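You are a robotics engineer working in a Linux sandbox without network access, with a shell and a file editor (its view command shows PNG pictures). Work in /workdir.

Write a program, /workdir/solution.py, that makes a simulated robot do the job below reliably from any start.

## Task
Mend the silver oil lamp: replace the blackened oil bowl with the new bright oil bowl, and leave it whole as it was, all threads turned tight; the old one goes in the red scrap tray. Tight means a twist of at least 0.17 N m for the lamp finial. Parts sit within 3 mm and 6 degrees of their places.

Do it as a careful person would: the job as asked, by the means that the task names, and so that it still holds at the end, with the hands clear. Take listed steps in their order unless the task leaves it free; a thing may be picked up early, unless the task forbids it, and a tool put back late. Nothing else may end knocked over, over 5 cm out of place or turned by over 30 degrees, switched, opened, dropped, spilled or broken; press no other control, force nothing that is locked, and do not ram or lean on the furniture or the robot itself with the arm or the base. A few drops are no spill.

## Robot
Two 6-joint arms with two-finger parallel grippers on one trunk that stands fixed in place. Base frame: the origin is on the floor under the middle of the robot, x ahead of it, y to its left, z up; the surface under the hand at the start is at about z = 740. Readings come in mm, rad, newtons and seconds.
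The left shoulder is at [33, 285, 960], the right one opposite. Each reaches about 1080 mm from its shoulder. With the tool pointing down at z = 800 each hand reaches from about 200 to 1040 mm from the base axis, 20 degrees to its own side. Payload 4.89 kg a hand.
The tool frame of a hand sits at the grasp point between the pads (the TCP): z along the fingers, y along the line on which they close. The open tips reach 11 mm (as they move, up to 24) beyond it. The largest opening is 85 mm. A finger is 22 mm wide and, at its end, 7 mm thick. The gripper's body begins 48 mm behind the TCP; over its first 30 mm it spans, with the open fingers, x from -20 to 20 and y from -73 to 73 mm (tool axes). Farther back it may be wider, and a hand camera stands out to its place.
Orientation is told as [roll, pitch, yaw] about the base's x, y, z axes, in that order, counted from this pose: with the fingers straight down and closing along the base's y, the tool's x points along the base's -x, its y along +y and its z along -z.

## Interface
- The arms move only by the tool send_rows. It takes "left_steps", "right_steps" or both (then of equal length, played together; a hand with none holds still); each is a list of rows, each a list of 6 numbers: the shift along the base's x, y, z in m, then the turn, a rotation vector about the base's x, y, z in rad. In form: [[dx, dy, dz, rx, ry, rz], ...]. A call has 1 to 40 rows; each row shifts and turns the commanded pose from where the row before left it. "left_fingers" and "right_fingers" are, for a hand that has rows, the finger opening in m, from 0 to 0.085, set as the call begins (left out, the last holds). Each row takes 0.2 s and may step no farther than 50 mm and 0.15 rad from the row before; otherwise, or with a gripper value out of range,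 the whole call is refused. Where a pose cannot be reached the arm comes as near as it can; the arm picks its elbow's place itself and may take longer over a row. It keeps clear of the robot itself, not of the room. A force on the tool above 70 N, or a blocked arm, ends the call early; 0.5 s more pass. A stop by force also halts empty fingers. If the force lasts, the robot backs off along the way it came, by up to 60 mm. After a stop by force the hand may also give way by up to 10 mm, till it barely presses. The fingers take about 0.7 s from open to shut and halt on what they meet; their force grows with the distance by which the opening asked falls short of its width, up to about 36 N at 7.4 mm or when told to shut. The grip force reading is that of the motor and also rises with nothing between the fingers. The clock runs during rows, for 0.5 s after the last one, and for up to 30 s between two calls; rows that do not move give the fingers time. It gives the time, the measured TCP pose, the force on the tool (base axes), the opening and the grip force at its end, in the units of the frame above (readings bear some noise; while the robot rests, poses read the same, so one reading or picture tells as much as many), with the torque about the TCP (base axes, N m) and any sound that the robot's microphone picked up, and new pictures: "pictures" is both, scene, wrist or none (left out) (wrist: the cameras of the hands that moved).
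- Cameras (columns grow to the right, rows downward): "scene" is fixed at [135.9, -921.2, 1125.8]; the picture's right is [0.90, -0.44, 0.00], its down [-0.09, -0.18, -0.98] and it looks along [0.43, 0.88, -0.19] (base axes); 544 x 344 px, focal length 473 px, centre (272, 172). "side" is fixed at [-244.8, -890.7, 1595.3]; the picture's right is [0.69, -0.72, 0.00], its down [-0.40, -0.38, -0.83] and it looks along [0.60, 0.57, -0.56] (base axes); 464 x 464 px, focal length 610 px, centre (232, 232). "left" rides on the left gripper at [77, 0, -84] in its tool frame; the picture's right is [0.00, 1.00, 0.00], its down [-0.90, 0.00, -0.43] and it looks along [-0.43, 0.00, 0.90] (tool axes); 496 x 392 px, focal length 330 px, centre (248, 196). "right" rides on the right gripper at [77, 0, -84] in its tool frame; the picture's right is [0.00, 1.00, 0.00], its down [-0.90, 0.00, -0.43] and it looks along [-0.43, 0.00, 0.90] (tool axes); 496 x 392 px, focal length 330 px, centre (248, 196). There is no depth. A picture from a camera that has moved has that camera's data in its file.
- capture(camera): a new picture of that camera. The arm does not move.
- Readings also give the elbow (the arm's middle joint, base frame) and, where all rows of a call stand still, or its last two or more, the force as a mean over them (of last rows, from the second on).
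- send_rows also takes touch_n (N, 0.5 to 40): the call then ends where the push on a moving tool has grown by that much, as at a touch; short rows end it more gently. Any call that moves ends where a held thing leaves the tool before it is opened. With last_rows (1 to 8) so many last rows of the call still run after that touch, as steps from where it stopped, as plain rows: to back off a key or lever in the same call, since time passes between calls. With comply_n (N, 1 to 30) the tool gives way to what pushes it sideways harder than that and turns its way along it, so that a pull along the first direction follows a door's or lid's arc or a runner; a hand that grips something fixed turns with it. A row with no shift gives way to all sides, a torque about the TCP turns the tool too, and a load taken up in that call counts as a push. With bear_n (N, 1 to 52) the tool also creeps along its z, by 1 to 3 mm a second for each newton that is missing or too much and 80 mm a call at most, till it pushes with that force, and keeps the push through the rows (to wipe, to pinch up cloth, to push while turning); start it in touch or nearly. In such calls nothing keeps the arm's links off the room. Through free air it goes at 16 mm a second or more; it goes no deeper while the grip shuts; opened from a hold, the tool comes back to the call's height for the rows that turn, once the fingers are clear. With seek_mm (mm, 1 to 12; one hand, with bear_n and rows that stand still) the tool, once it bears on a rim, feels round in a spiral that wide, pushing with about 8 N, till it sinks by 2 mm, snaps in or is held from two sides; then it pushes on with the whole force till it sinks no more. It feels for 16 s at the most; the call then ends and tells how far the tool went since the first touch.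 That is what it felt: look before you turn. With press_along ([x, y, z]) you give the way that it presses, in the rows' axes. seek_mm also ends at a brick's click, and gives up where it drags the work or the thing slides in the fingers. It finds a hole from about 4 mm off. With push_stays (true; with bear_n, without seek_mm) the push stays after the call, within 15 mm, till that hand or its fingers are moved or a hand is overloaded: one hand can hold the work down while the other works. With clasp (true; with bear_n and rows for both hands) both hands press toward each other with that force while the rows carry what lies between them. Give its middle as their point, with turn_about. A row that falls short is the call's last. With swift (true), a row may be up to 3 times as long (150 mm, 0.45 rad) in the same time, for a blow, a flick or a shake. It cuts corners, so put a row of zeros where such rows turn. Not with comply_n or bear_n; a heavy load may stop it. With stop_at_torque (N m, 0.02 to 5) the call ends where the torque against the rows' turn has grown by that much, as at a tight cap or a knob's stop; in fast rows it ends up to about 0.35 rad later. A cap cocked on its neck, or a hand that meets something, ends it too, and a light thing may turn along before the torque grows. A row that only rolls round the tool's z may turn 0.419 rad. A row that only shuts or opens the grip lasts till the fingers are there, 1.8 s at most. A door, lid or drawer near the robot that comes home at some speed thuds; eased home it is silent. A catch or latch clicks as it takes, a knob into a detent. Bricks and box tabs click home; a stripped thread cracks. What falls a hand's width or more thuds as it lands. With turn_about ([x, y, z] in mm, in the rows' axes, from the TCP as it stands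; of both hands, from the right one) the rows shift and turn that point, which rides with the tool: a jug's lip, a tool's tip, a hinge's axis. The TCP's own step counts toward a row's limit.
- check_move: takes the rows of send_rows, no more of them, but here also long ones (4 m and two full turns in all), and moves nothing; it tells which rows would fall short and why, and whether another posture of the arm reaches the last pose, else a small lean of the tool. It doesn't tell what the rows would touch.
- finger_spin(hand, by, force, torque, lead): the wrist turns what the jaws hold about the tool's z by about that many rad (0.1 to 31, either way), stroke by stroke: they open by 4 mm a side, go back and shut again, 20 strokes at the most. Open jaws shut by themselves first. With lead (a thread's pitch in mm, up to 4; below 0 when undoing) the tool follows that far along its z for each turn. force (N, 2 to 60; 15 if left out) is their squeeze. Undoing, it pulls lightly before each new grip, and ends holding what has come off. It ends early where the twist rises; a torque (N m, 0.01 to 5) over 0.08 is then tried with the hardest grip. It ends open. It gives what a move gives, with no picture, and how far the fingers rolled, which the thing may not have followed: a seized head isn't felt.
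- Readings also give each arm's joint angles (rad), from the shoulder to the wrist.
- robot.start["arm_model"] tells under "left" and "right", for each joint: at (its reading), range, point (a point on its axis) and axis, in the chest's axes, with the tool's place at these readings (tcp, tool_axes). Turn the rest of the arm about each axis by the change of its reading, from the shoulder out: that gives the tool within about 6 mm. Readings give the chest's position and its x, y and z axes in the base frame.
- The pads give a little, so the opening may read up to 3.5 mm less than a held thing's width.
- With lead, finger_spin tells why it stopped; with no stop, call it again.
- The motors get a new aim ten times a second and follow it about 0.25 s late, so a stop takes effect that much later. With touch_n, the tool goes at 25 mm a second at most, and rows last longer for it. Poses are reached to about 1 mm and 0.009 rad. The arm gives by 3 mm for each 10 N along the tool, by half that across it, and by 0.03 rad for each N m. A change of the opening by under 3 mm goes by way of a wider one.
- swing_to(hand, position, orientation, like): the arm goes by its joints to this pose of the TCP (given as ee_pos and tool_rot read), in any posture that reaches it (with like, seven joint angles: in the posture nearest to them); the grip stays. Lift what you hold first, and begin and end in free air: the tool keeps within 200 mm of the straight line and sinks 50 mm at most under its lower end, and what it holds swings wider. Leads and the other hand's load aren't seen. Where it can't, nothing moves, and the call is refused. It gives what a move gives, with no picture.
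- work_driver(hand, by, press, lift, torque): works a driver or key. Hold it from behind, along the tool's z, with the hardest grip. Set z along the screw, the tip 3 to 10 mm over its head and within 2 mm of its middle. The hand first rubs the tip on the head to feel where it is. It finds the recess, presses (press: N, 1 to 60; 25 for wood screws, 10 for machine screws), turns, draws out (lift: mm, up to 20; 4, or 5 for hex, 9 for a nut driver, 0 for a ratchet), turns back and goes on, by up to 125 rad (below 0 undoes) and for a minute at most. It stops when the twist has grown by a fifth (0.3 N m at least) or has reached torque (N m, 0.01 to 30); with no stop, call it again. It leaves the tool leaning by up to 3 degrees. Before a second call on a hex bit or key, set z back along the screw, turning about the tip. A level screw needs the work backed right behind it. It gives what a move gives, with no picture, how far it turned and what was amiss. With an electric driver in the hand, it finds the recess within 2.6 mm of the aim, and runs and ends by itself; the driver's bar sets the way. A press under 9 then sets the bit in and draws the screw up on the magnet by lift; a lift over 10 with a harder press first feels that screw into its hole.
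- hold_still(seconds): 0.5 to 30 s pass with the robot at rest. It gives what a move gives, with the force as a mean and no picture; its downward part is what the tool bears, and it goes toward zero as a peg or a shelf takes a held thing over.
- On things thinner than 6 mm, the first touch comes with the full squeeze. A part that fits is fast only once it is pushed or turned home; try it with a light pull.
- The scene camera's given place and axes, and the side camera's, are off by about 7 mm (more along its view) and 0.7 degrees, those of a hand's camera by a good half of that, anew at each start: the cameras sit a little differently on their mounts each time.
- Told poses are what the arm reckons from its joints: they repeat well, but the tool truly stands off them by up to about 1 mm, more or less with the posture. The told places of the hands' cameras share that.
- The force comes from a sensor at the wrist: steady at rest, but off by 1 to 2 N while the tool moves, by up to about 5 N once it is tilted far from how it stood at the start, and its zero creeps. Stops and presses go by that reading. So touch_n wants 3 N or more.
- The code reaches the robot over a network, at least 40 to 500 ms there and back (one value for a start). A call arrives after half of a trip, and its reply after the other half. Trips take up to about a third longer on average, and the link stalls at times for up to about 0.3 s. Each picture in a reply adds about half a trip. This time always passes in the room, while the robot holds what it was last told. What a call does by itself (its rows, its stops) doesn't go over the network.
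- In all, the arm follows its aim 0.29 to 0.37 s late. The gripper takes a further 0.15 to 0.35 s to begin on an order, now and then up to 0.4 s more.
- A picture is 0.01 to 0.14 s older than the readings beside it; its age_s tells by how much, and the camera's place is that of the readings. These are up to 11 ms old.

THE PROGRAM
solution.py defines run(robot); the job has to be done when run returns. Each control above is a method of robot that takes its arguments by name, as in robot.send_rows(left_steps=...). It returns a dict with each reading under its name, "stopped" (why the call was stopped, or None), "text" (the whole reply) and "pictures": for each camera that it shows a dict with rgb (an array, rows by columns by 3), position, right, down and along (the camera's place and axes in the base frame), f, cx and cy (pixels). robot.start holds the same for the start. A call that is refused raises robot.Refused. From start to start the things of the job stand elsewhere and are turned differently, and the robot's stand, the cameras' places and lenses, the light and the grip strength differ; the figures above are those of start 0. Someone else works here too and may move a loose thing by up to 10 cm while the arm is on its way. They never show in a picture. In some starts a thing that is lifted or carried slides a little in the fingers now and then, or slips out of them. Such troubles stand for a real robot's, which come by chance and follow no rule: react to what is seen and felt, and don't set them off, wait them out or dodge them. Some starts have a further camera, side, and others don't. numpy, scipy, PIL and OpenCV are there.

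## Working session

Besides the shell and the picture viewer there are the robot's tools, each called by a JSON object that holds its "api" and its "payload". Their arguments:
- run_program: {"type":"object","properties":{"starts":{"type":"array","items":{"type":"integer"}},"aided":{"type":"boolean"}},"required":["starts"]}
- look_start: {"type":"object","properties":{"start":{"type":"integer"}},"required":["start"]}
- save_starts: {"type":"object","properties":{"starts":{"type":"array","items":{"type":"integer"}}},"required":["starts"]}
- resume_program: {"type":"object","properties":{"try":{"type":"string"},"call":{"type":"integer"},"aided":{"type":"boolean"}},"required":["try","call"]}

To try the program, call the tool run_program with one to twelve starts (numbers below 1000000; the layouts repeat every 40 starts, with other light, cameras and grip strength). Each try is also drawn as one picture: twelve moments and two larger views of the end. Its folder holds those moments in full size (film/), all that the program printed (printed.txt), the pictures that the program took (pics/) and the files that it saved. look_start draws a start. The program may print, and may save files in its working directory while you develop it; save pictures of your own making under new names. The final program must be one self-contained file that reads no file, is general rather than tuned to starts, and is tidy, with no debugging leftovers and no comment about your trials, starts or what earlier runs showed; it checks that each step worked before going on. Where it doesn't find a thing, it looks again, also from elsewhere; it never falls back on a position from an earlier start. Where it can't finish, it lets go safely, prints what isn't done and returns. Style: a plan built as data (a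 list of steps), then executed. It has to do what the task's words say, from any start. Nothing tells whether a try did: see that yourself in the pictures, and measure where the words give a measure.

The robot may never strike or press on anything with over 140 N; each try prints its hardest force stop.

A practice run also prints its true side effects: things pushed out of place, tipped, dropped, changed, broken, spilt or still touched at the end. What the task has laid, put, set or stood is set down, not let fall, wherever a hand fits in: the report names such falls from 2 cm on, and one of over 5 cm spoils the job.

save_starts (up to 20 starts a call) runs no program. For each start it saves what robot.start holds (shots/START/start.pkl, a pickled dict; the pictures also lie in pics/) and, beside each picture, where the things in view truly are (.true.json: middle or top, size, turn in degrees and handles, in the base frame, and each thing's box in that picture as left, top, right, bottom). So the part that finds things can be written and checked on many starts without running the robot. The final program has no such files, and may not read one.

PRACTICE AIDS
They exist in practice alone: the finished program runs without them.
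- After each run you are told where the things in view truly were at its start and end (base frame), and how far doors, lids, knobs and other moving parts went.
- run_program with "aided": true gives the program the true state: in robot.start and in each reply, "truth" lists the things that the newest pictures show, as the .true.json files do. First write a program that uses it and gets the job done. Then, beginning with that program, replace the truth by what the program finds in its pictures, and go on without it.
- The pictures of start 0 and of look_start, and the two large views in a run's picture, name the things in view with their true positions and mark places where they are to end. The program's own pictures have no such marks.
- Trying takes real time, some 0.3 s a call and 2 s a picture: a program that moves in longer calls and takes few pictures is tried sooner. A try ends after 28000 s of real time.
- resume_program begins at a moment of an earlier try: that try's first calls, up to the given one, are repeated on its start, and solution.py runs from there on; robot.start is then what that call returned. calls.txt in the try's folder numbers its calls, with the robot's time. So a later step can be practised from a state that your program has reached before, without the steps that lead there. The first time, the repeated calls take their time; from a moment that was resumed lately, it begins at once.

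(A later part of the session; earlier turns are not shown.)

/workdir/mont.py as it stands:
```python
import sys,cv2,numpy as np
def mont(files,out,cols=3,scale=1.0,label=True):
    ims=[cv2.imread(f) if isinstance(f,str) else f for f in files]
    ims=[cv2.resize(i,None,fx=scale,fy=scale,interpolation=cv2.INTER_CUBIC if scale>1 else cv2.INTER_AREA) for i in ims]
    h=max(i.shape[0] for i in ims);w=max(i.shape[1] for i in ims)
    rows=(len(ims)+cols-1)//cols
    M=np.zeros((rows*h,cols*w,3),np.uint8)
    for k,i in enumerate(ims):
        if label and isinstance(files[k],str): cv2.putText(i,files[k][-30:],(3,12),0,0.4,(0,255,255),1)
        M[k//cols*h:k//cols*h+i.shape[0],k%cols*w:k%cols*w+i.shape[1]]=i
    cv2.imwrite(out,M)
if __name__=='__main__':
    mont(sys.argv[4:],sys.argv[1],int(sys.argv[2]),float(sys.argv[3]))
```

View /workdir/v/a.png

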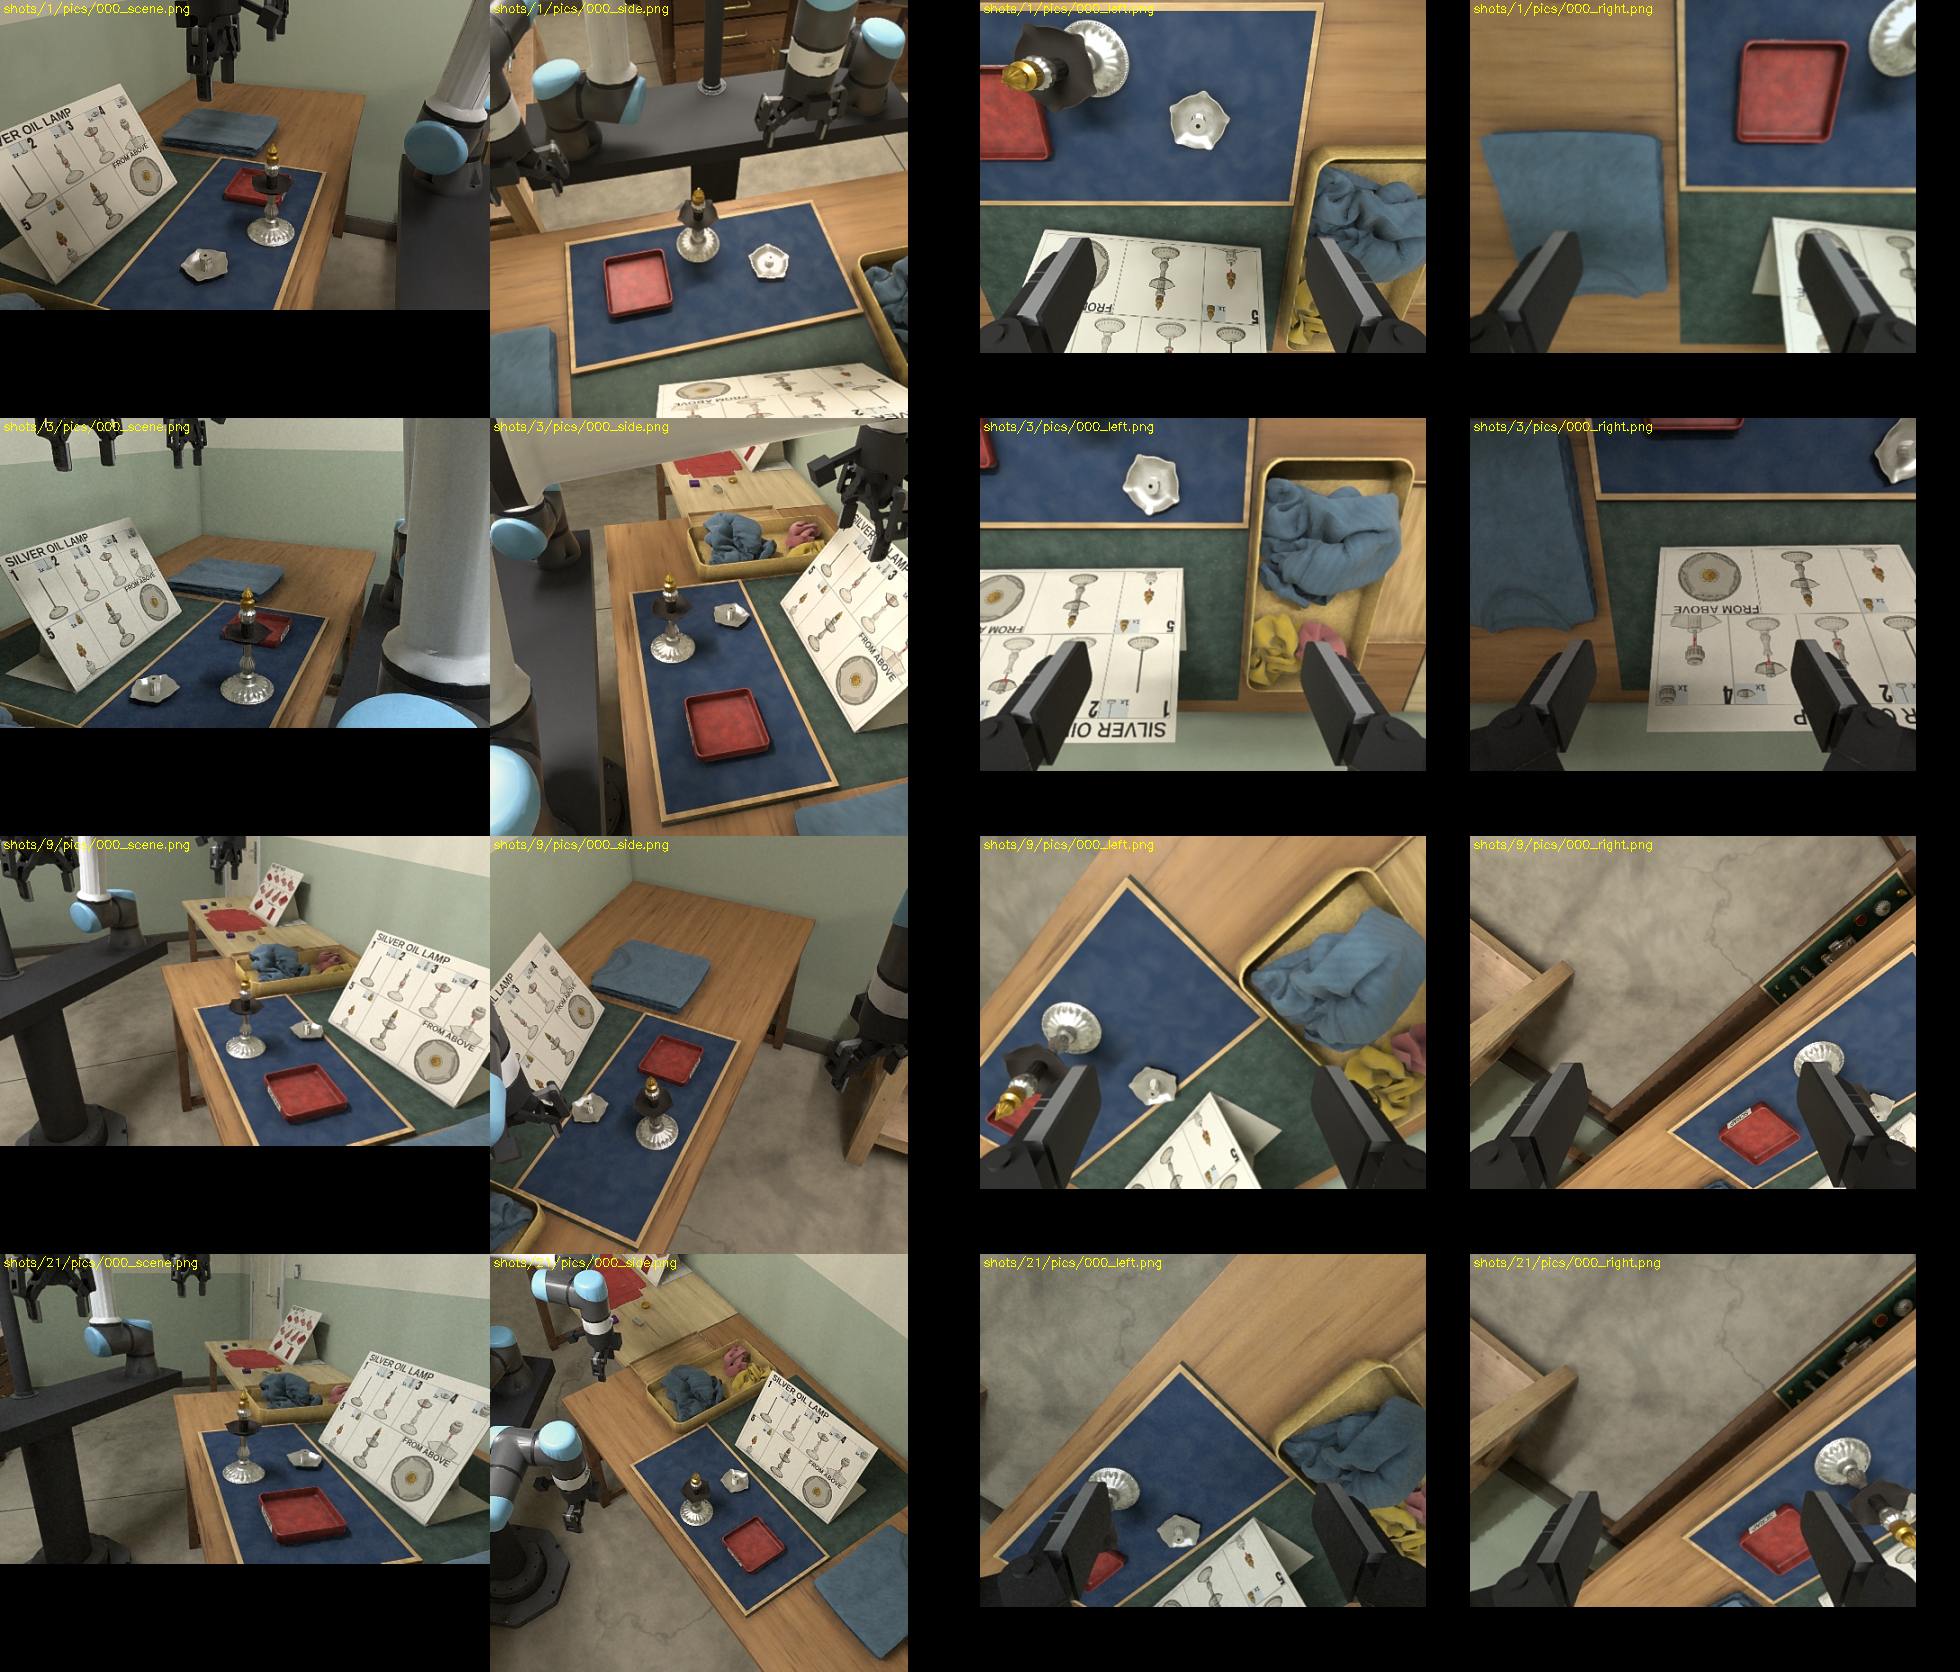

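View /workdir/v/b.png

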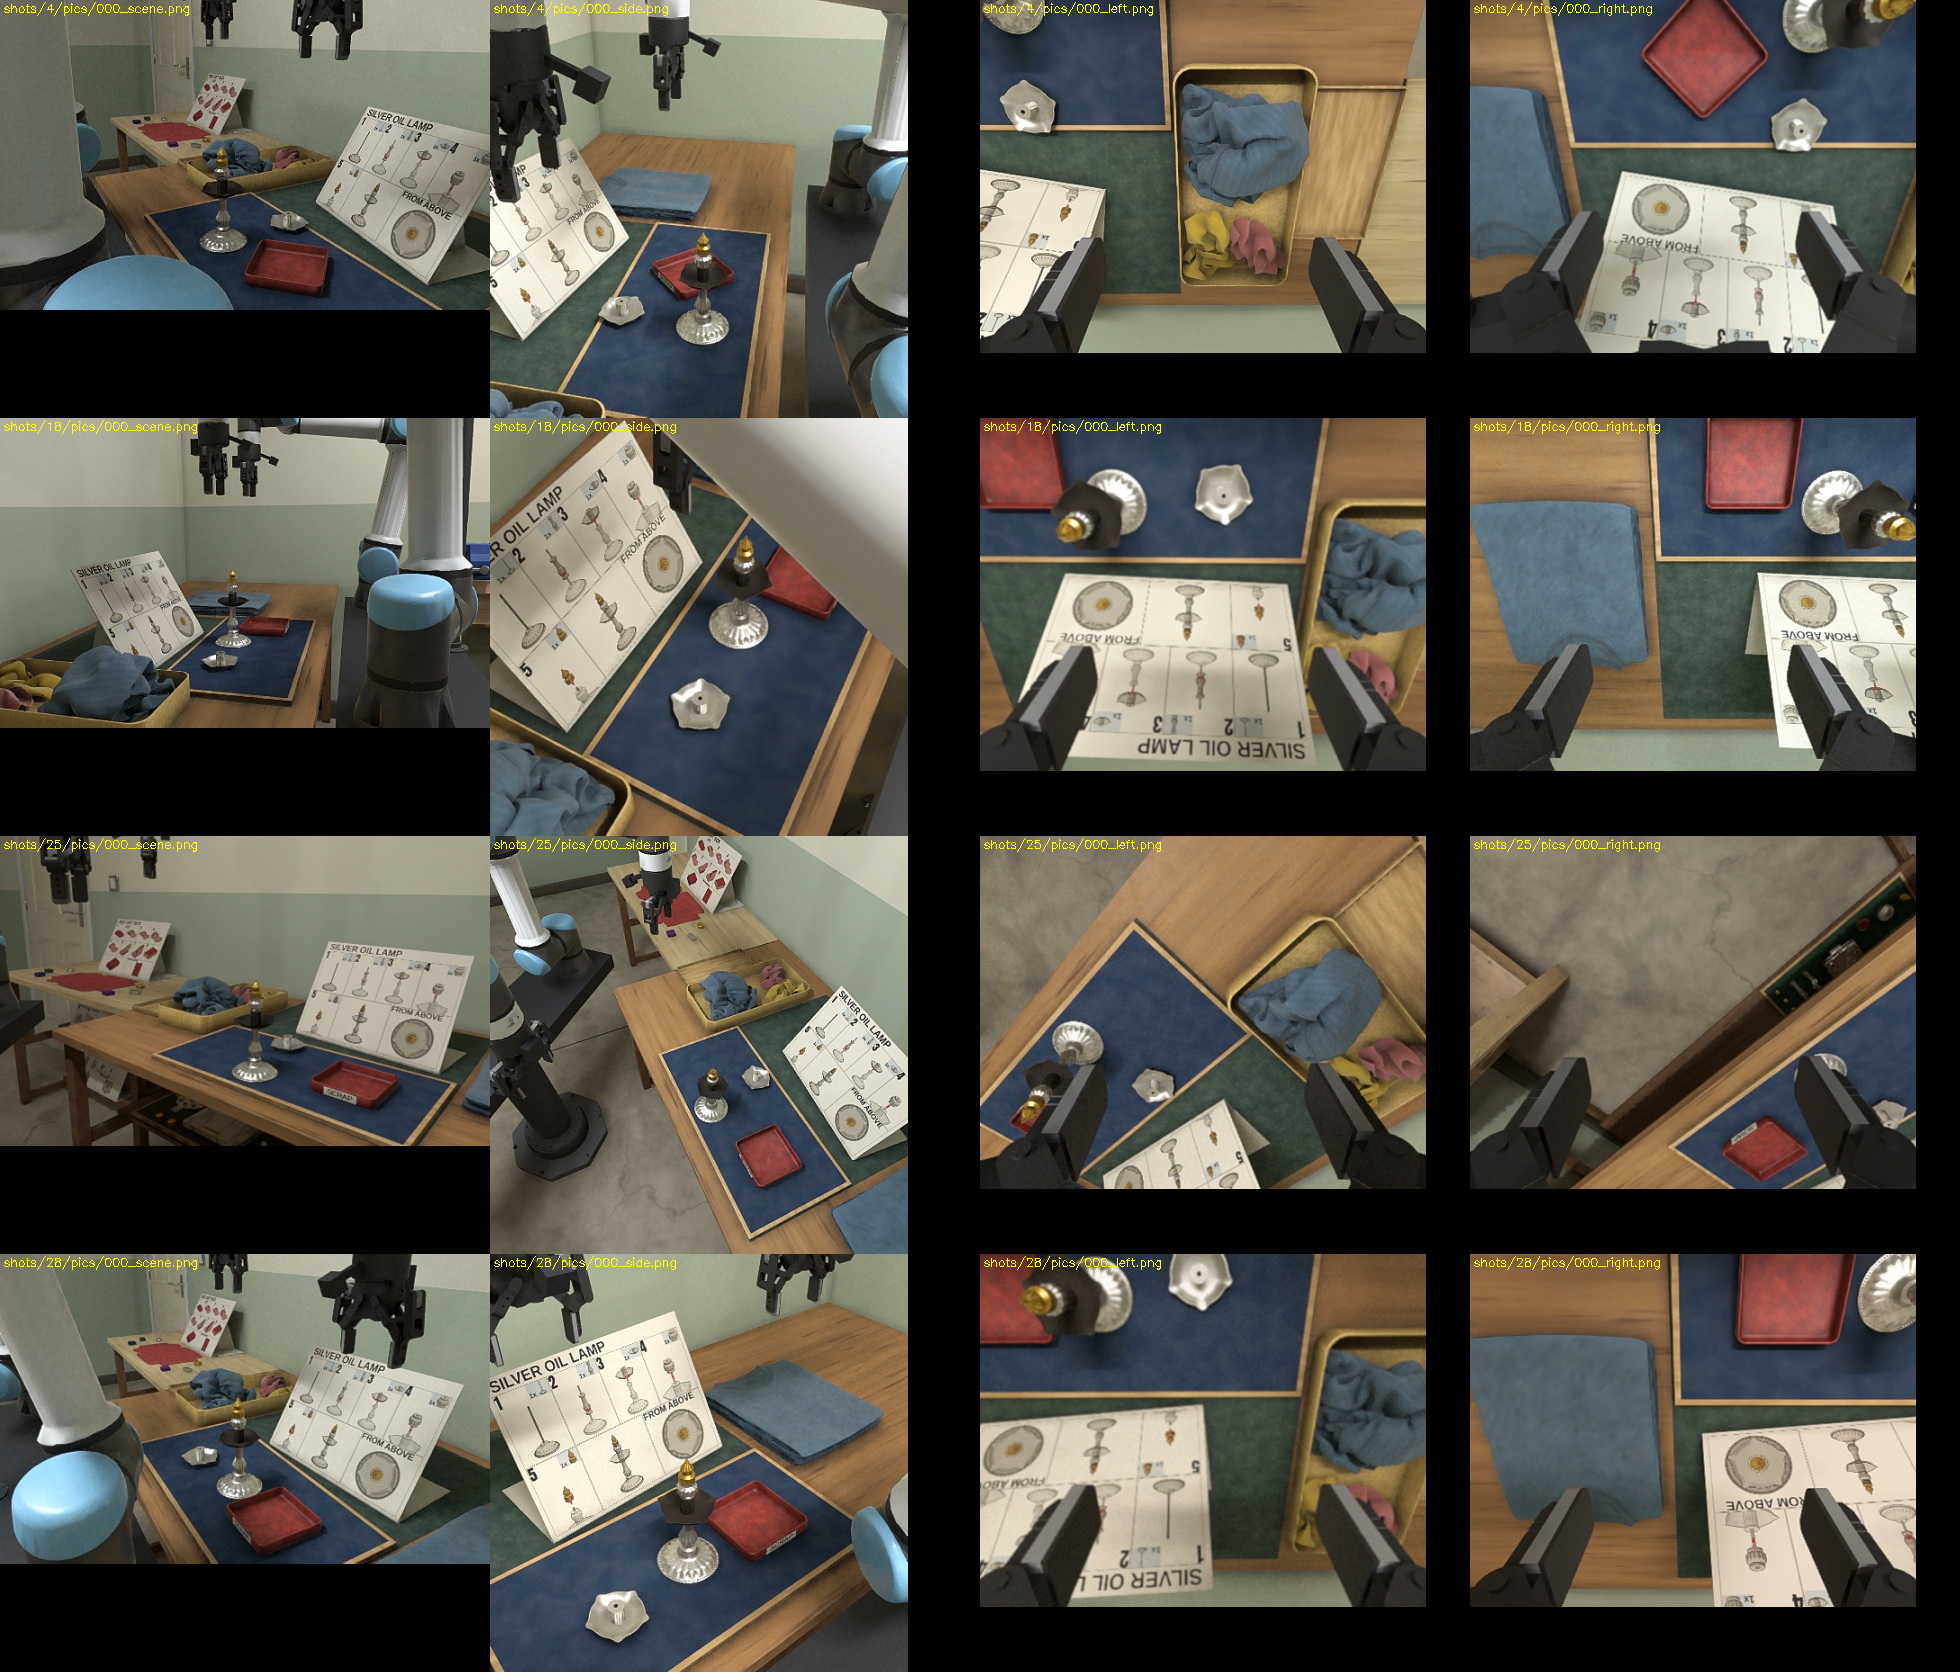

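```bash
cd /workdir; python3 -c "
import pickle,numpy as np
for s in (1,9,21,5,13):
    d=pickle.load(open(f'shots/{s}/start.pkl','rb'))
    print(s,d['arm_model']['left']['point'][0],d['arm_model']['right']['point'][0], d['chest axes'])
    from scipy.spatial.transform import Rotation as Ro
    for h in ('left','right'):
        p=d['pictures'][h]
        R=Ro.from_euler('xyz',d[h+'_tool_rot']).as_matrix()@np.diag([-1,1,-1])
        print('  ',h,p['rgb'].shape,p['rgb'].dtype,p['f'],p['cx'],p['cy'],(R.T@(p['position']-np.array(d[h+'_ee_pos']))).round(1),(R.T@p['along']).round(3),(R.T@p['right']).round(3))
    print(list(p))
"
cat > solution.py <<'E'
import numpy as np, pickle
from scipy.spatial.transform import Rotation as Ro
R0=np.diag([-1.,1,-1])
class B:
    def __init__(s,robot):
        s.r=robot; s.last=robot.start; s.shots=[]
    def pose(s,h):
        return np.array(s.last[h+'_ee_pos']),Ro.from_euler('xyz',s.last[h+'_tool_rot']).as_matrix()@R0
    def go(s,h,p,R,**kw):
        p0,Ra=s.pose(h)
        d=np.array(p)-p0; w=Ro.from_matrix(R@Ra.T).as_rotvec()
        n=int(max(1,np.ceil(np.linalg.norm(d)/35),np.ceil(np.linalg.norm(w)/0.12)))
        rows=[list(d/n/1000)+list(w/n)]*n
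        c=s.r.check_move(**{h+'_steps':rows}); print('check',{k:v for k,v in c.items() if k!='pictures'})
        s.last=s.r.send_rows(**{h+'_steps':rows+[[0]*6]},**kw)
        print(h,np.round(p),s.last[h+'_ee_pos'],s.last[h+'_joint angles'],s.last['stopped'])
    def snap(s,c):
        o=s.r.capture(camera=c); s.shots.append((c,o)); return o
    def look(s,h,target,az,el,dist):
        # camera looks along azimuth az, pitched down by el; camera above the fingers
        az,el=np.radians([az,el])
        a=np.array([np.cos(az)*np.cos(el),np.sin(az)*np.cos(el),-np.sin(el)])
        lean=np.pi/2-el-np.radians(25.5)
        R=Ro.from_euler('z',az).as_matrix()@Ro.from_euler('y',-lean).as_matrix()@R0
        p=np.array(target)-a*dist-R@np.array([77,0,-84])
        s.go(h,p,R); return s.snap(h)
def run(robot):
    b=B(robot)
    T={t['name']:t for t in robot.start['truth']}
    print(robot.start['truth'])
    L=np.array(T['lamp foot']['centre'][:2]);N=np.array(T['bright oil bowl']['centre'][:2])
    o=b.look('left',[*N,770],0,64.5,200); print(o['text']); print(list(o))
    b.look('left',[*N,770],0,64.5,150)
    b.look('left',[*N,770],0,90,160)
    b.look('left',[*N,770],-20,35,170)
    b.look('left',[*N,770],0,64.5,350)
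    b.look('left',[800,-50,873],0,40,300)
    b.look('left',[800,-230,873],0,40,300)
    b.go('left',[480,-100,1080],R0)
    b.look('left',[*L,950],0,90,170)
    b.look('left',[*L,950],-70,64.5,170)
    b.look('left',[*L,930],-70,30,200)
    b.look('left',[*L,930],-70,0,190)
    b.look('left',[*L,860],-70,0,200)
    b.look('left',[*L,800],-70,20,200)
    pickle.dump(b.shots,open('shots.pkl','wb'))
E
```

```text
1 [60.0, 420.0, 0.0] [60.0, -420.0, 0.0] [[1.0, 0.0004, 0.0], [-0.0004, 1.0, 0.0], [0.0, 0.0, 1.0]]
   left (392, 496, 3) uint8 329.9 248.0 196.0 [ 76.4  -0.4 -84.5] [-0.431 -0.001  0.902] [-0.001  1.     0.001]
   right (392, 496, 3) uint8 329.9 248.0 196.0 [ 76.6   0.9 -84.3] [-0.432 -0.001  0.902] [0.    1.    0.001]
['position', 'right', 'down', 'along', 'f', 'cx', 'cy', 'age_s', 'rgb']
9 [60.0, 420.0, 0.0] [60.0, -420.0, 0.0] [[1.0, 0.0, 0.0], [0.0, 1.0, 0.0], [0.0, 0.0, 1.0]]
   left (392, 496, 3) uint8 329.9 248.0 196.0 [ 76.4  -0.2 -84.6] [-0.431  0.002  0.902] [ 0.002  1.    -0.002]
   right (392, 496, 3) uint8 329.9 248.0 196.0 [ 76.9   1.4 -84.7] [-0.43   0.002  0.903] [ 0.002  1.    -0.002]
['position', 'right', 'down', 'along', 'f', 'cx', 'cy', 'age_s', 'rgb']
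21 [60.0, 420.0, 0.0] [60.0, -420.0, 0.0] [[1.0, 0.0, 0.0], [0.0, 1.0, 0.0], [0.0, 0.0, 1.0]]
   left (392, 496, 3) uint8 329.9 248.0 196.0 [ 76.3   0.2 -84.8] [-0.429 -0.     0.903] [0.001 1.    0.001]
   right (392, 496, 3) uint8 329.9 248.0 196.0 [ 78.4   0.5 -84.9] [-0.429 -0.001  0.903] [0.    1.    0.001]
['position', 'right', 'down', 'along', 'f', 'cx', 'cy', 'age_s', 'rgb']
5 [60.0, 420.0, 0.0] [60.0, -420.0, 0.0] [[1.0, 0.0, 0.0], [0.0, 1.0, 0.0], [0.0, 0.0, 1.0]]
   left (392, 496, 3) uint8 329.9 248.0 196.0 [ 77.5   0.2 -84.7] [-0.434 -0.001  0.901] [-0.002  1.     0.   ]
   right (392, 496, 3) uint8 329.9 248.0 196.0 [ 75.8  -0.8 -84.8] [-0.432 -0.     0.902] [0. 1. 0.]
['position', 'right', 'down', 'along', 'f', 'cx', 'cy', 'age_s', 'rgb']
13 [60.0, 420.0, 0.0] [60.0, -420.0, 0.0] [[1.0, 0.0, 0.0], [0.0, 1.0, 0.0], [0.0, 0.0, 1.0]]
   left (392, 496, 3) uint8 329.9 248.0 196.0 [ 76.5   0.  -84.4] [-0.431  0.001  0.902] [-0.002  1.    -0.002]
   right (392, 496, 3) uint8 329.9 248.0 196.0 [ 77.9   1.1 -84.7] [-0.431  0.001  0.903] [-0.001  1.    -0.002]
['position', 'right', 'down', 'along', 'f', 'cx', 'cy', 'age_s', 'rgb']
```

{"api": "run_program", "payload": {"starts": [1], "aided": true}}

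```text
start 1: the program ran to its end; ended at 31 s after 41 calls; force stops 0; side effects: none; picture: runs/003_start1/film.png
truly, at the start (base frame, mm): lamp foot middle [428.0, -153.0, 846.0], turned -66.0 degrees; lamp stem middle [428.0, -153.0, 825.0], turned -66.0 degrees; bright oil bowl middle [517.0, -2.0, 769.0], turned -29.0 degrees; fluted lamp collar middle [428.0, -153.0, 914.0], turned -66.0 degrees; lamp finial middle [428.0, -153.0, 949.0], turned -66.0 degrees; blackened oil bowl middle [428.0, -153.0, 883.0], turned -66.0 degrees; scrap tray top [505.0, -310.0, 756.0], turned -90.0 degrees; red scrap tray middle [505.0, -310.0, 764.0], turned -90.0 degrees; blue work board middle [515.0, -150.0, 746.0], turned -90.0 degrees
truly, at the end (base frame, mm): lamp foot middle [428.0, -153.0, 846.0], turned -66.0 degrees; lamp stem middle [428.0, -153.0, 825.0], turned -66.0 degrees; bright oil bowl middle [517.0, -2.0, 769.0], turned -29.0 degrees; fluted lamp collar middle [428.0, -153.0, 914.0], turned -66.0 degrees; lamp finial middle [428.0, -153.0, 949.0], turned -66.0 degrees; blackened oil bowl middle [428.0, -153.0, 883.0], turned -66.0 degrees; scrap tray top [505.0, -310.0, 756.0], turned -90.0 degrees; blue work board middle [515.0, -150.0, 746.0], turned -90.0 degrees; red scrap tray middle [505.0, -310.0, 764.0], turned -90.0 degrees; lamp leaflet middle [850.0, -99.0, 873.0], turned -96.0 degrees
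bowl', 'centre': [517.0, -2.0, 769.0], 'size': [86.0, 90.0, 34.0], 'yaw': -29.0, 'tilt': 0, 'foot_top_z': [752.0, 786.0]}, {'name': 'fluted lamp collar', 'centre': [428.0, -153.0, 914.0], 'size': [30.0, 32.0, 28.0], 'yaw': -66.0, 'tilt': 0, 'foot_top_z': [900.0, 928.0]}, {'name': 'lamp finial', 'centre': [428.0, -153.0, 949.0], 'size': [25.0, 25.0, 42.0], 'yaw': -66.0, 'tilt': 0, 'foot_top_z': [928.0, 970.0]}, {'name': 'blackened oil bowl', 'centre': [428.0, -153.0, 883.0], 'size': [86.0, 90.0, 34.0], 'yaw': -66.0, 'tilt': 0, 'foot_top_z': [866.0, 900.0]}, {'name': 'scrap tray', 'top': [505.0, -310.0, 756.0], 'size': [134.0, 134.0], 'yaw': -90.0}, {'name': 'blue work board', 'centre': [515.0, -150.0, 746.0], 'size': [640.0, 320.0, 12.0], 'yaw': -90.0, 'tilt': 0, 'foot_top_z': [740.0, 752.0]}, {'name': 'red scrap tray', 'centre': [505.0, -310.0, 764.0], 'size': [140.0, 140.0, 25.0], 'yaw': -90.0, 'tilt': 0, 'foot_top_z': [752.0, 777.0]}]}
left [397. -67. 893.] [397.5, -67.0, 892.9] [0.464, 0.634, 0.0, 2.367, 3.988, 0.901, -0.391] None
check {'stopped': None, 'text': 'every row is in reach', 'every row is in reach': '', 'truth': [{'name': 'lamp foot', 'centre': [428.0, -153.0, 846.0], 'size': [104.0, 104.0, 187.0], 'yaw': -66.0, 'tilt': 0, 'foot_top_z': [752.0, 939.0]}, {'name': 'lamp stem', 'centre': [428.0, -153.0, 825.0], 'size': [30.0, 32.0, 82.0], 'yaw': -66.0, 'tilt': 0, 'foot_top_z': [784.0, 866.0]}, {'name': 'bright oil bowl', 'centre': [517.0, -2.0, 769.0], 'size': [86.0, 90.0, 34.0], 'yaw': -29.0, 'tilt': 0, 'foot_top_z': [752.0, 786.0]}, {'name': 'fluted lamp collar', 'centre': [428.0, -153.0, 914.0], 'size': [30.0, 32.0, 28.0], 'yaw': -66.0, 'tilt': 0, 'foot_top_z': [900.0, 928.0]}, {'name': 'lamp finial', 'centre': [428.0, -153.0, 949.0], 'size': [25.0, 25.0,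 42.0], 'yaw': -66.0, 'tilt': 0, 'foot_top_z': [928.0, 970.0]}, {'name': 'blackened oil bowl', 'centre': [428.0, -153.0, 883.0], 'size': [86.0, 90.0, 34.0], 'yaw': -66.0, 'tilt': 0, 'foot_top_z': [866.0, 900.0]}, {'name': 'scrap tray', 'top': [505.0, -310.0, 756.0], 'size': [134.0, 134.0], 'yaw': -90.0}, {'name': 'blue work board', 'centre': [515.0, -150.0, 746.0], 'size': [640.0, 320.0, 12.0], 'yaw': -90.0, 'tilt': 0, 'foot_top_z': [740.0, 752.0]}, {'name': 'red scrap tray', 'centre': [505.0, -310.0, 764.0], 'size': [140.0, 140.0, 25.0], 'yaw': -90.0, 'tilt': 0, 'foot_top_z': [752.0, 777.0]}]}
left [403. -83. 862.] [402.4, -83.0, 863.1] [0.572, 0.485, 0.0, 2.269, 3.421, 1.129, -0.492] None
```

```bash
cd /workdir; ls runs/003_start1 runs/003_start1/pics; cut -c1-220 runs/003_start1/printed.txt; head -8 runs/003_start1/calls.txt | cut -c1-200; python3 mont.py v/a.png 4 1.0 runs/003_start1/pics/*left.png
```

```text
runs/003_start1:
calls.txt
film
film.png
pics
printed.txt
shots.pkl
solution.py

runs/003_start1/pics:
000_left.json
000_left.png
000_right.json
000_right.png
000_scene.json
000_scene.png
000_side.json
000_side.png
003_left.json
003_left.png
006_left.json
006_left.png
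010_left.json
010_left.png
013_left.json
013_left.png
017_left.json
017_left.png
020_left.json
020_left.png
023_left.json
023_left.png
029_left.json
029_left.png
032_left.json
032_left.png
036_left.json
036_left.png
039_left.json
039_left.png
043_left.json
043_left.png
046_left.json
046_left.png
[{'name': 'lamp foot', 'centre': [428.0, -153.0, 846.0], 'size': [104.0, 104.0, 187.0], 'yaw': -66.0, 'tilt': 0, 'foot_top_z': [752.0, 939.0]}, {'name': 'lamp stem', 'centre': [428.0, -153.0, 825.0], 'size': [30.0, 32.0,
check {'stopped': None, 'text': 'every row is in reach', 'every row is in reach': '', 'truth': [{'name': 'lamp foot', 'centre': [428.0, -153.0, 846.0], 'size': [104.0, 104.0, 187.0], 'yaw': -66.0, 'tilt': 0, 'foot_top_z'
left [508.  -2. 867.] [508.0, -2.5, 866.6] [0.536, 0.454, 0.0, 1.756, 2.208, 1.571, 0.538] None
taken
['stopped', 'text', 'taken', 'truth', 'pictures']
check {'stopped': None, 'text': 'every row is in reach', 'every row is in reach': '', 'truth': [{'name': 'lamp foot', 'centre': [428.0, -153.0, 846.0], 'size': [104.0, 104.0, 187.0], 'yaw': -66.0, 'tilt': 0, 'foot_top_z'
left [529.  -2. 821.] [529.8, -1.8, 821.8] [0.518, 0.55, 0.0, 1.74, 2.29, 1.571, 0.518] None
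check {'stopped': None, 'text': 'every row is in reach', 'every row is in reach': '', 'truth': [{'name': 'lamp foot', 'centre': [428.0, -153.0, 846.0], 'size': [104.0, 104.0, 187.0], 'yaw': -66.0, 'tilt': 0, 'foot_top_z'
left [550.  -2. 821.] [549.8, -1.9, 821.1] [0.433, 0.733, 0.0, 1.363, 1.691, 1.391, 0.393] None
check {'stopped': None, 'text': 'every row is in reach', 'every row is in reach': '', 'truth': [{'name': 'lamp foot', 'centre': [428.0, -153.0, 846.0], 'size': [104.0, 104.0, 187.0], 'yaw': -66.0, 'tilt': 0, 'foot_top_z'
left [488.   9. 832.] [488.2, 9.1, 831.9] [0.581, 0.469, 0.0, 2.171, 3.14, 1.679, 0.201] None
check {'stopped': None, 'text': 'every row is in reach', 'every row is in reach': '', 'truth': [{'name': 'lamp foot', 'centre': [428.0, -153.0, 846.0], 'size': [104.0, 104.0, 187.0], 'yaw': -66.0, 'tilt': 0, 'foot_top_z'
left [ 443.   -2. 1002.] [442.7, -1.9, 1001.7] [0.599, 0.202, 0.0, 1.712, 1.911, 1.578, 0.604] None
check {'stopped': None, 'text': 'every row is in reach', 'every row is in reach': '', 'truth': [{'name': 'lamp foot', 'centre': [428.0, -153.0, 846.0], 'size': [104.0, 104.0, 187.0], 'yaw': -66.0, 'tilt': 0, 'foot_top_z'
left [ 675.  -50. 1021.] [674.8, -50.4, 1020.5] [0.546, 0.538, 0.0, 1.347, 2.257, 1.787, 0.497] None
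check {'stopped': None, 'text': 'every row is in reach', 'every row is in reach': '', 'truth': [{'name': 'lamp foot', 'centre': [428.0, -153.0, 846.0], 'size': [104.0, 104.0, 187.0], 'yaw': -66.0, 'tilt': 0, 'foot_top_z'
left [ 675. -230. 1021.] [674.6, -229.7, 1021.1] [0.74, 0.894, 0.0, 0.723, 1.941, 1.855, 0.695] None
check {'stopped': None, 'text': 'every row is in reach', 'every row is in reach': '', 'truth': [{'name': 'lamp foot', 'centre': [428.0, -153.0, 846.0], 'size': [104.0, 104.0, 187.0], 'yaw': -66.0, 'tilt': 0, 'foot_top_z'
left [ 480 -100 1080] [480.1, -100.0, 1080.3] [0.689, 0.398, 0.0, 1.248, 1.642, 1.571, 0.689] None
check {'stopped': None, 'text': 'every row is in reach', 'every row is in reach': '', 'truth': [{'name': 'lamp foot', 'centre': [428.0, -153.0, 846.0], 'size': [104.0, 104.0, 187.0], 'yaw': -66.0, 'tilt': 0, 'foot_top_z'
left [ 461. -153. 1011.] [461.8, -152.8, 1010.9] [0.67, 0.677, 0.0, 0.962, 1.285, 1.297, 0.623] None
check {'stopped': None, 'text': 'every row is in reach', 'every row is in reach': '', 'truth': [{'name': 'lamp foot', 'centre': [428.0, -153.0, 846.0], 'size': [104.0, 104.0, 187.0], 'yaw': -66.0, 'tilt': 0, 'foot_top_z'
left [ 429. -157. 1019.] [428.7, -156.1, 1019.9] [0.805, 0.457, 0.0, 1.318, 1.772, 1.571, -0.417] None
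check {'stopped': None, 'text': 'every row is in reach', 'every row is in reach': '', 'truth': [{'name': 'lamp foot', 'centre': [428.0, -153.0, 846.0], 'size': [104.0, 104.0, 187.0], 'yaw': -66.0, 'tilt': 0, 'foot_top_z'
left [ 407.  -95. 1004.] [406.2, -94.6, 1004.4] [0.632, 0.148, 0.0, 2.039, 2.705, 1.251, -0.501] None
check {'stopped': None, 'text': 'every row is in reach', 'every row is in reach': '', 'truth': [{'name': 'lamp foot', 'centre': [428.0, -153.0, 846.0], 'size': [104.0, 104.0, 187.0], 'yaw': -66.0, 'tilt': 0, 'foot_top_z'
left [400. -77. 963.] [400.3, -77.0, 963.4] [0.489, 0.419, 0.0, 2.347, 3.768, 0.927, -0.368] None
check {'stopped': None, 'text': 'every row is in reach', 'every row is in reach': '', 'truth': [{'name': 'lamp foot', 'centre': [428.0, -153.0, 846.0], 'size': [104.0, 104.0, 187.0], 'yaw': -66.0, 'tilt': 0, 'foot_top_z'
left [397. -67. 893.] [397.5, -67.0, 892.9] [0.464, 0.634, 0.0, 2.367, 3.988, 0.901, -0.391] None
check {'stopped': None, 'text': 'every row is in reach', 'every row is in reach': '', 'truth': [{'name': 'lamp foot', 'centre': [428.0, -153.0, 846.0], 'size': [104.0, 104.0, 187.0], 'yaw': -66.0, 'tilt': 0, 'foot_top_z'
left [403. -83. 862.] [402.4, -83.0, 863.1] [0.572, 0.485, 0.0, 2.269, 3.421, 1.129, -0.492] None
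1 0.1 s check_move
2 2.5 s send_rows
3 2.6 s capture
4 2.7 s check_move
5 4.0 s send_rows
6 4.2 s capture
7 4.3 s check_move
8 6.0 s send_rows
```

View /workdir/v/a.png

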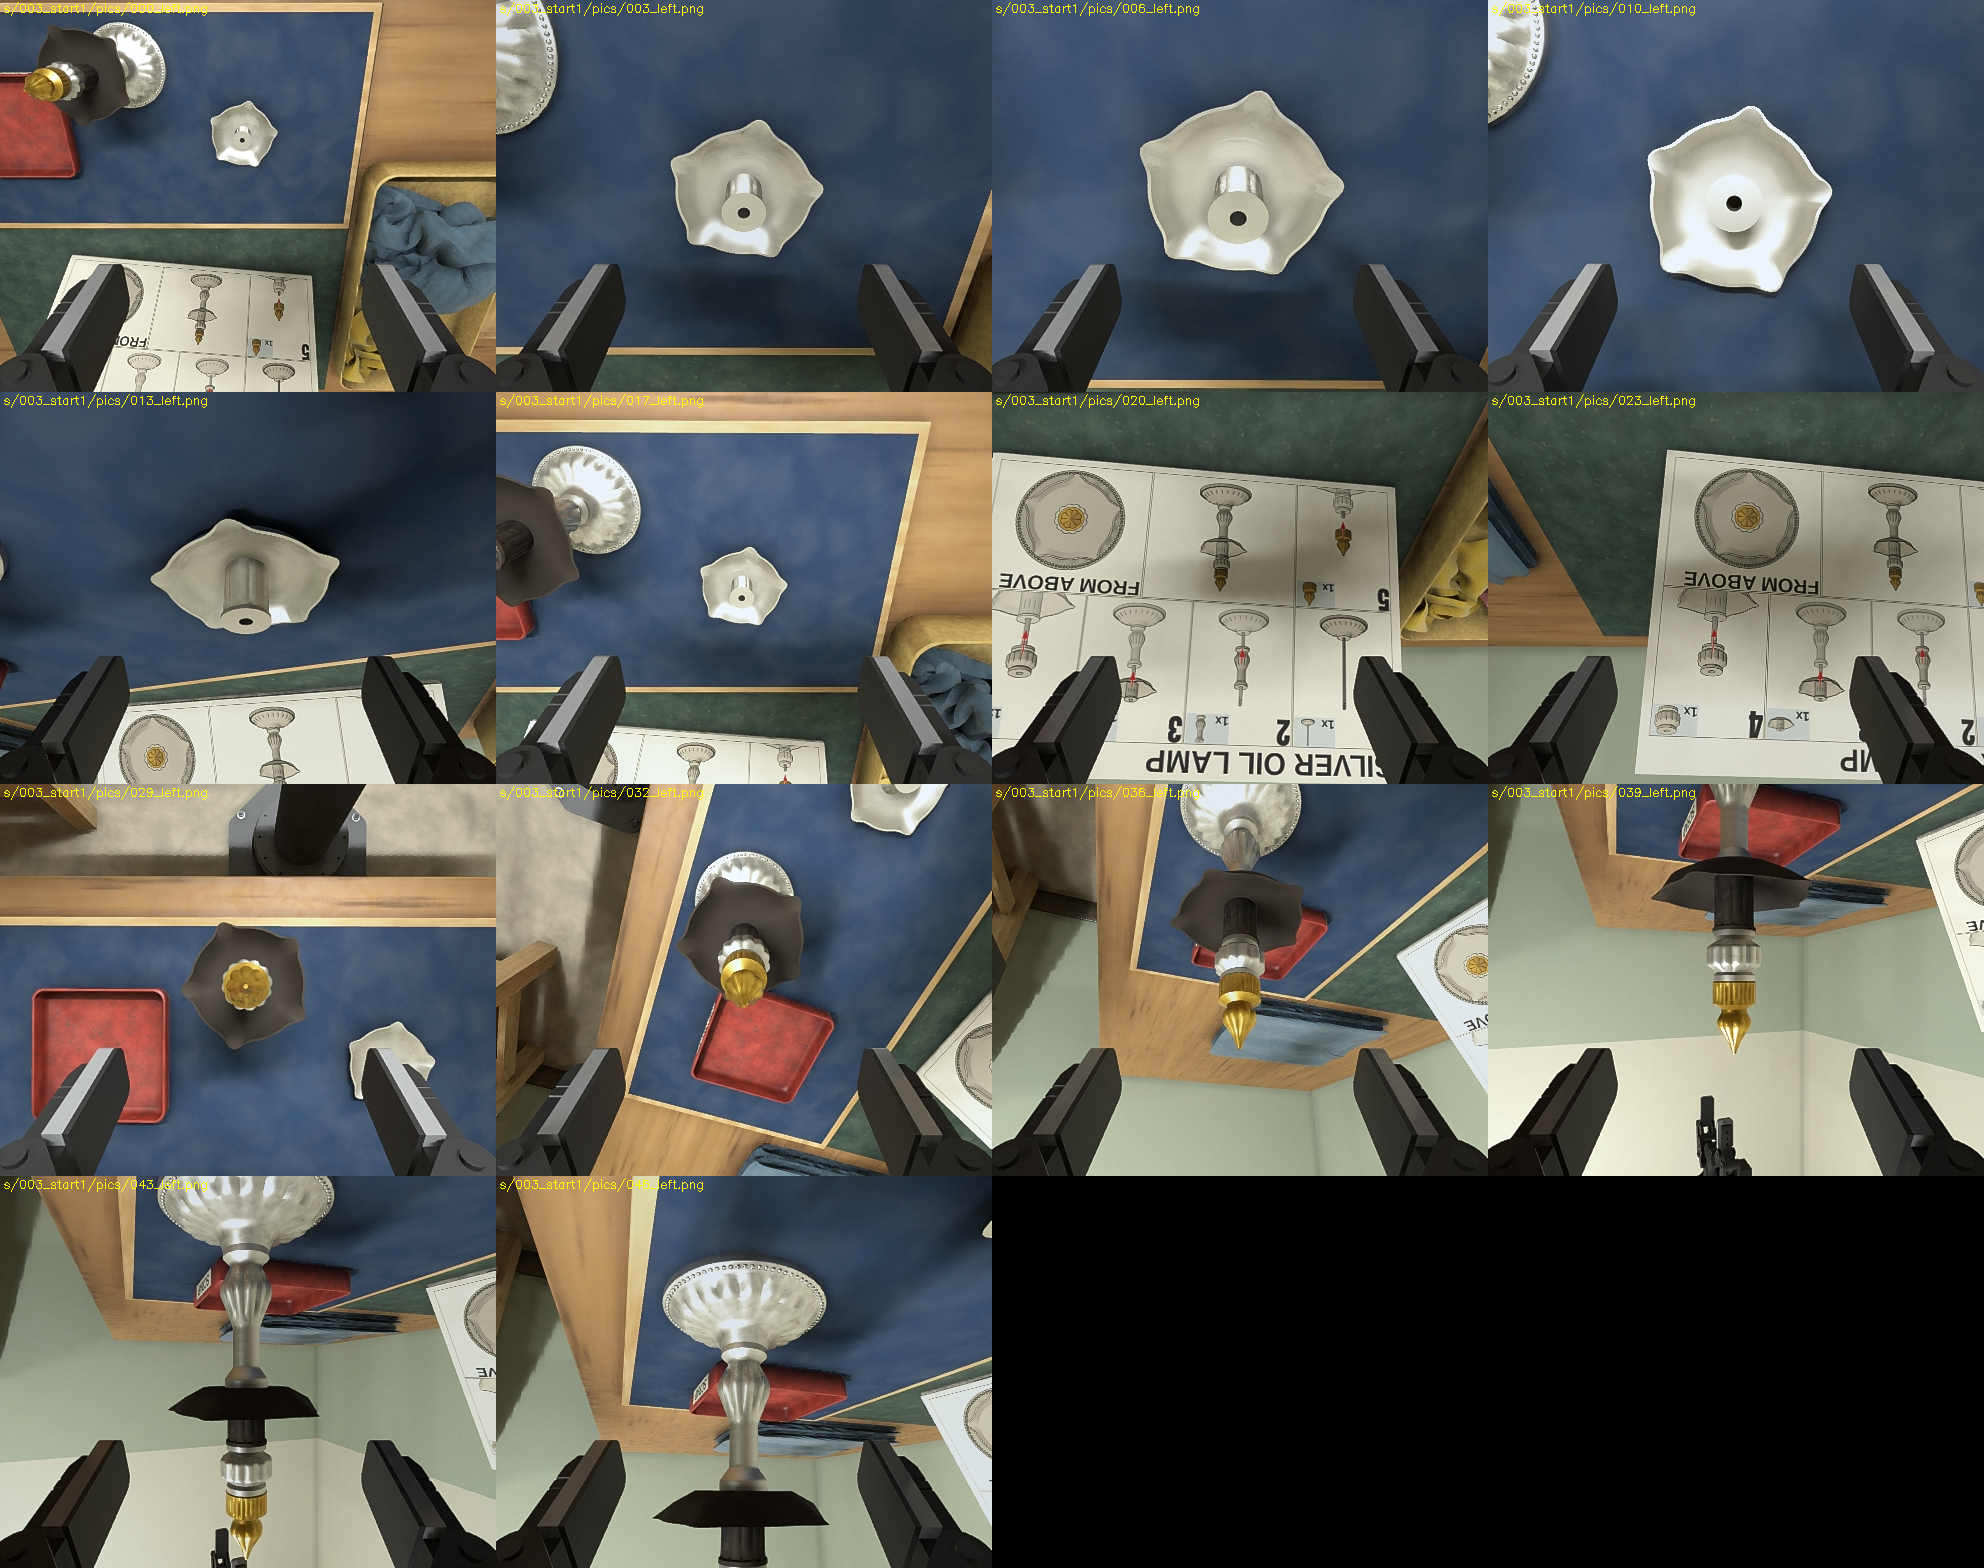

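```bash
cd /workdir; cat > util.py <<'E'
import numpy as np,cv2,pickle
def proj(p,X):
    d=np.asarray(X,float)-p['position']
    z=d@p['along']
    return np.stack([p['cx']+p['f']*(d@p['right'])/z,p['cy']+p['f']*(d@p['down'])/z],-1)
def rect(p,o,u,v,ur,vr,s):
    a=np.arange(ur[0],ur[1],1/s);b=np.arange(vr[1],vr[0],-1/s)
    X=np.asarray(o)+a[None,:,None]*np.asarray(u)+b[:,None,None]*np.asarray(v)
    uv=(proj(p,X)-0.5).astype(np.float32)
    return cv2.remap(p['rgb'][...,::-1].copy(),uv[...,0],uv[...,1],cv2.INTER_CUBIC)
def grid(im,ur,vr,s,step=10):
    im=im.copy();o=im.copy()
    for u in range(int(np.ceil(ur[0]/step))*step,int(ur[1]),step):
        x=int((u-ur[0])*s);cv2.line(o,(x,0),(x,im.shape[0]),(0,255,0),1);cv2.putText(im,str(u),(x,12),0,0.4,(0,255,255))
    for v in range(int(np.ceil(vr[0]/step))*step,int(vr[1]),step):
        y=int((vr[1]-v)*s);cv2.line(o,(0,y),(im.shape[1],y),(0,255,0),1);cv2.putText(im,str(v),(0,y),0,0.4,(0,255,255))
    return cv2.addWeighted(im,0.75,o,0.25,0)
E
python3 - <<'E'
from util import *
from mont import mont
S=pickle.load(open('runs/003_start1/shots.pkl','rb'))
P=[o['pictures'][c] for c,o in S]
u=[np.sin(np.radians(70)),np.cos(np.radians(70)),0]
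ims=[]
for k,vr in((10,(860,980)),(11,(800,920)),(12,(740,860))):
    ims.append(grid(rect(P[k],[428,-153,0],u,[0,0,1],(-55,55),vr,6),(-55,55),vr,6))
for k,z in((2,786),(2,768),(1,768)):
    ims.append(grid(rect(P[k],[517,-2,z],[1,0,0],[0,1,0],(-55,55),(-55,55),6),(-55,55),(-55,55),6))
mont(ims,'v/a.png',3)
E
```

```text
(no output)
```

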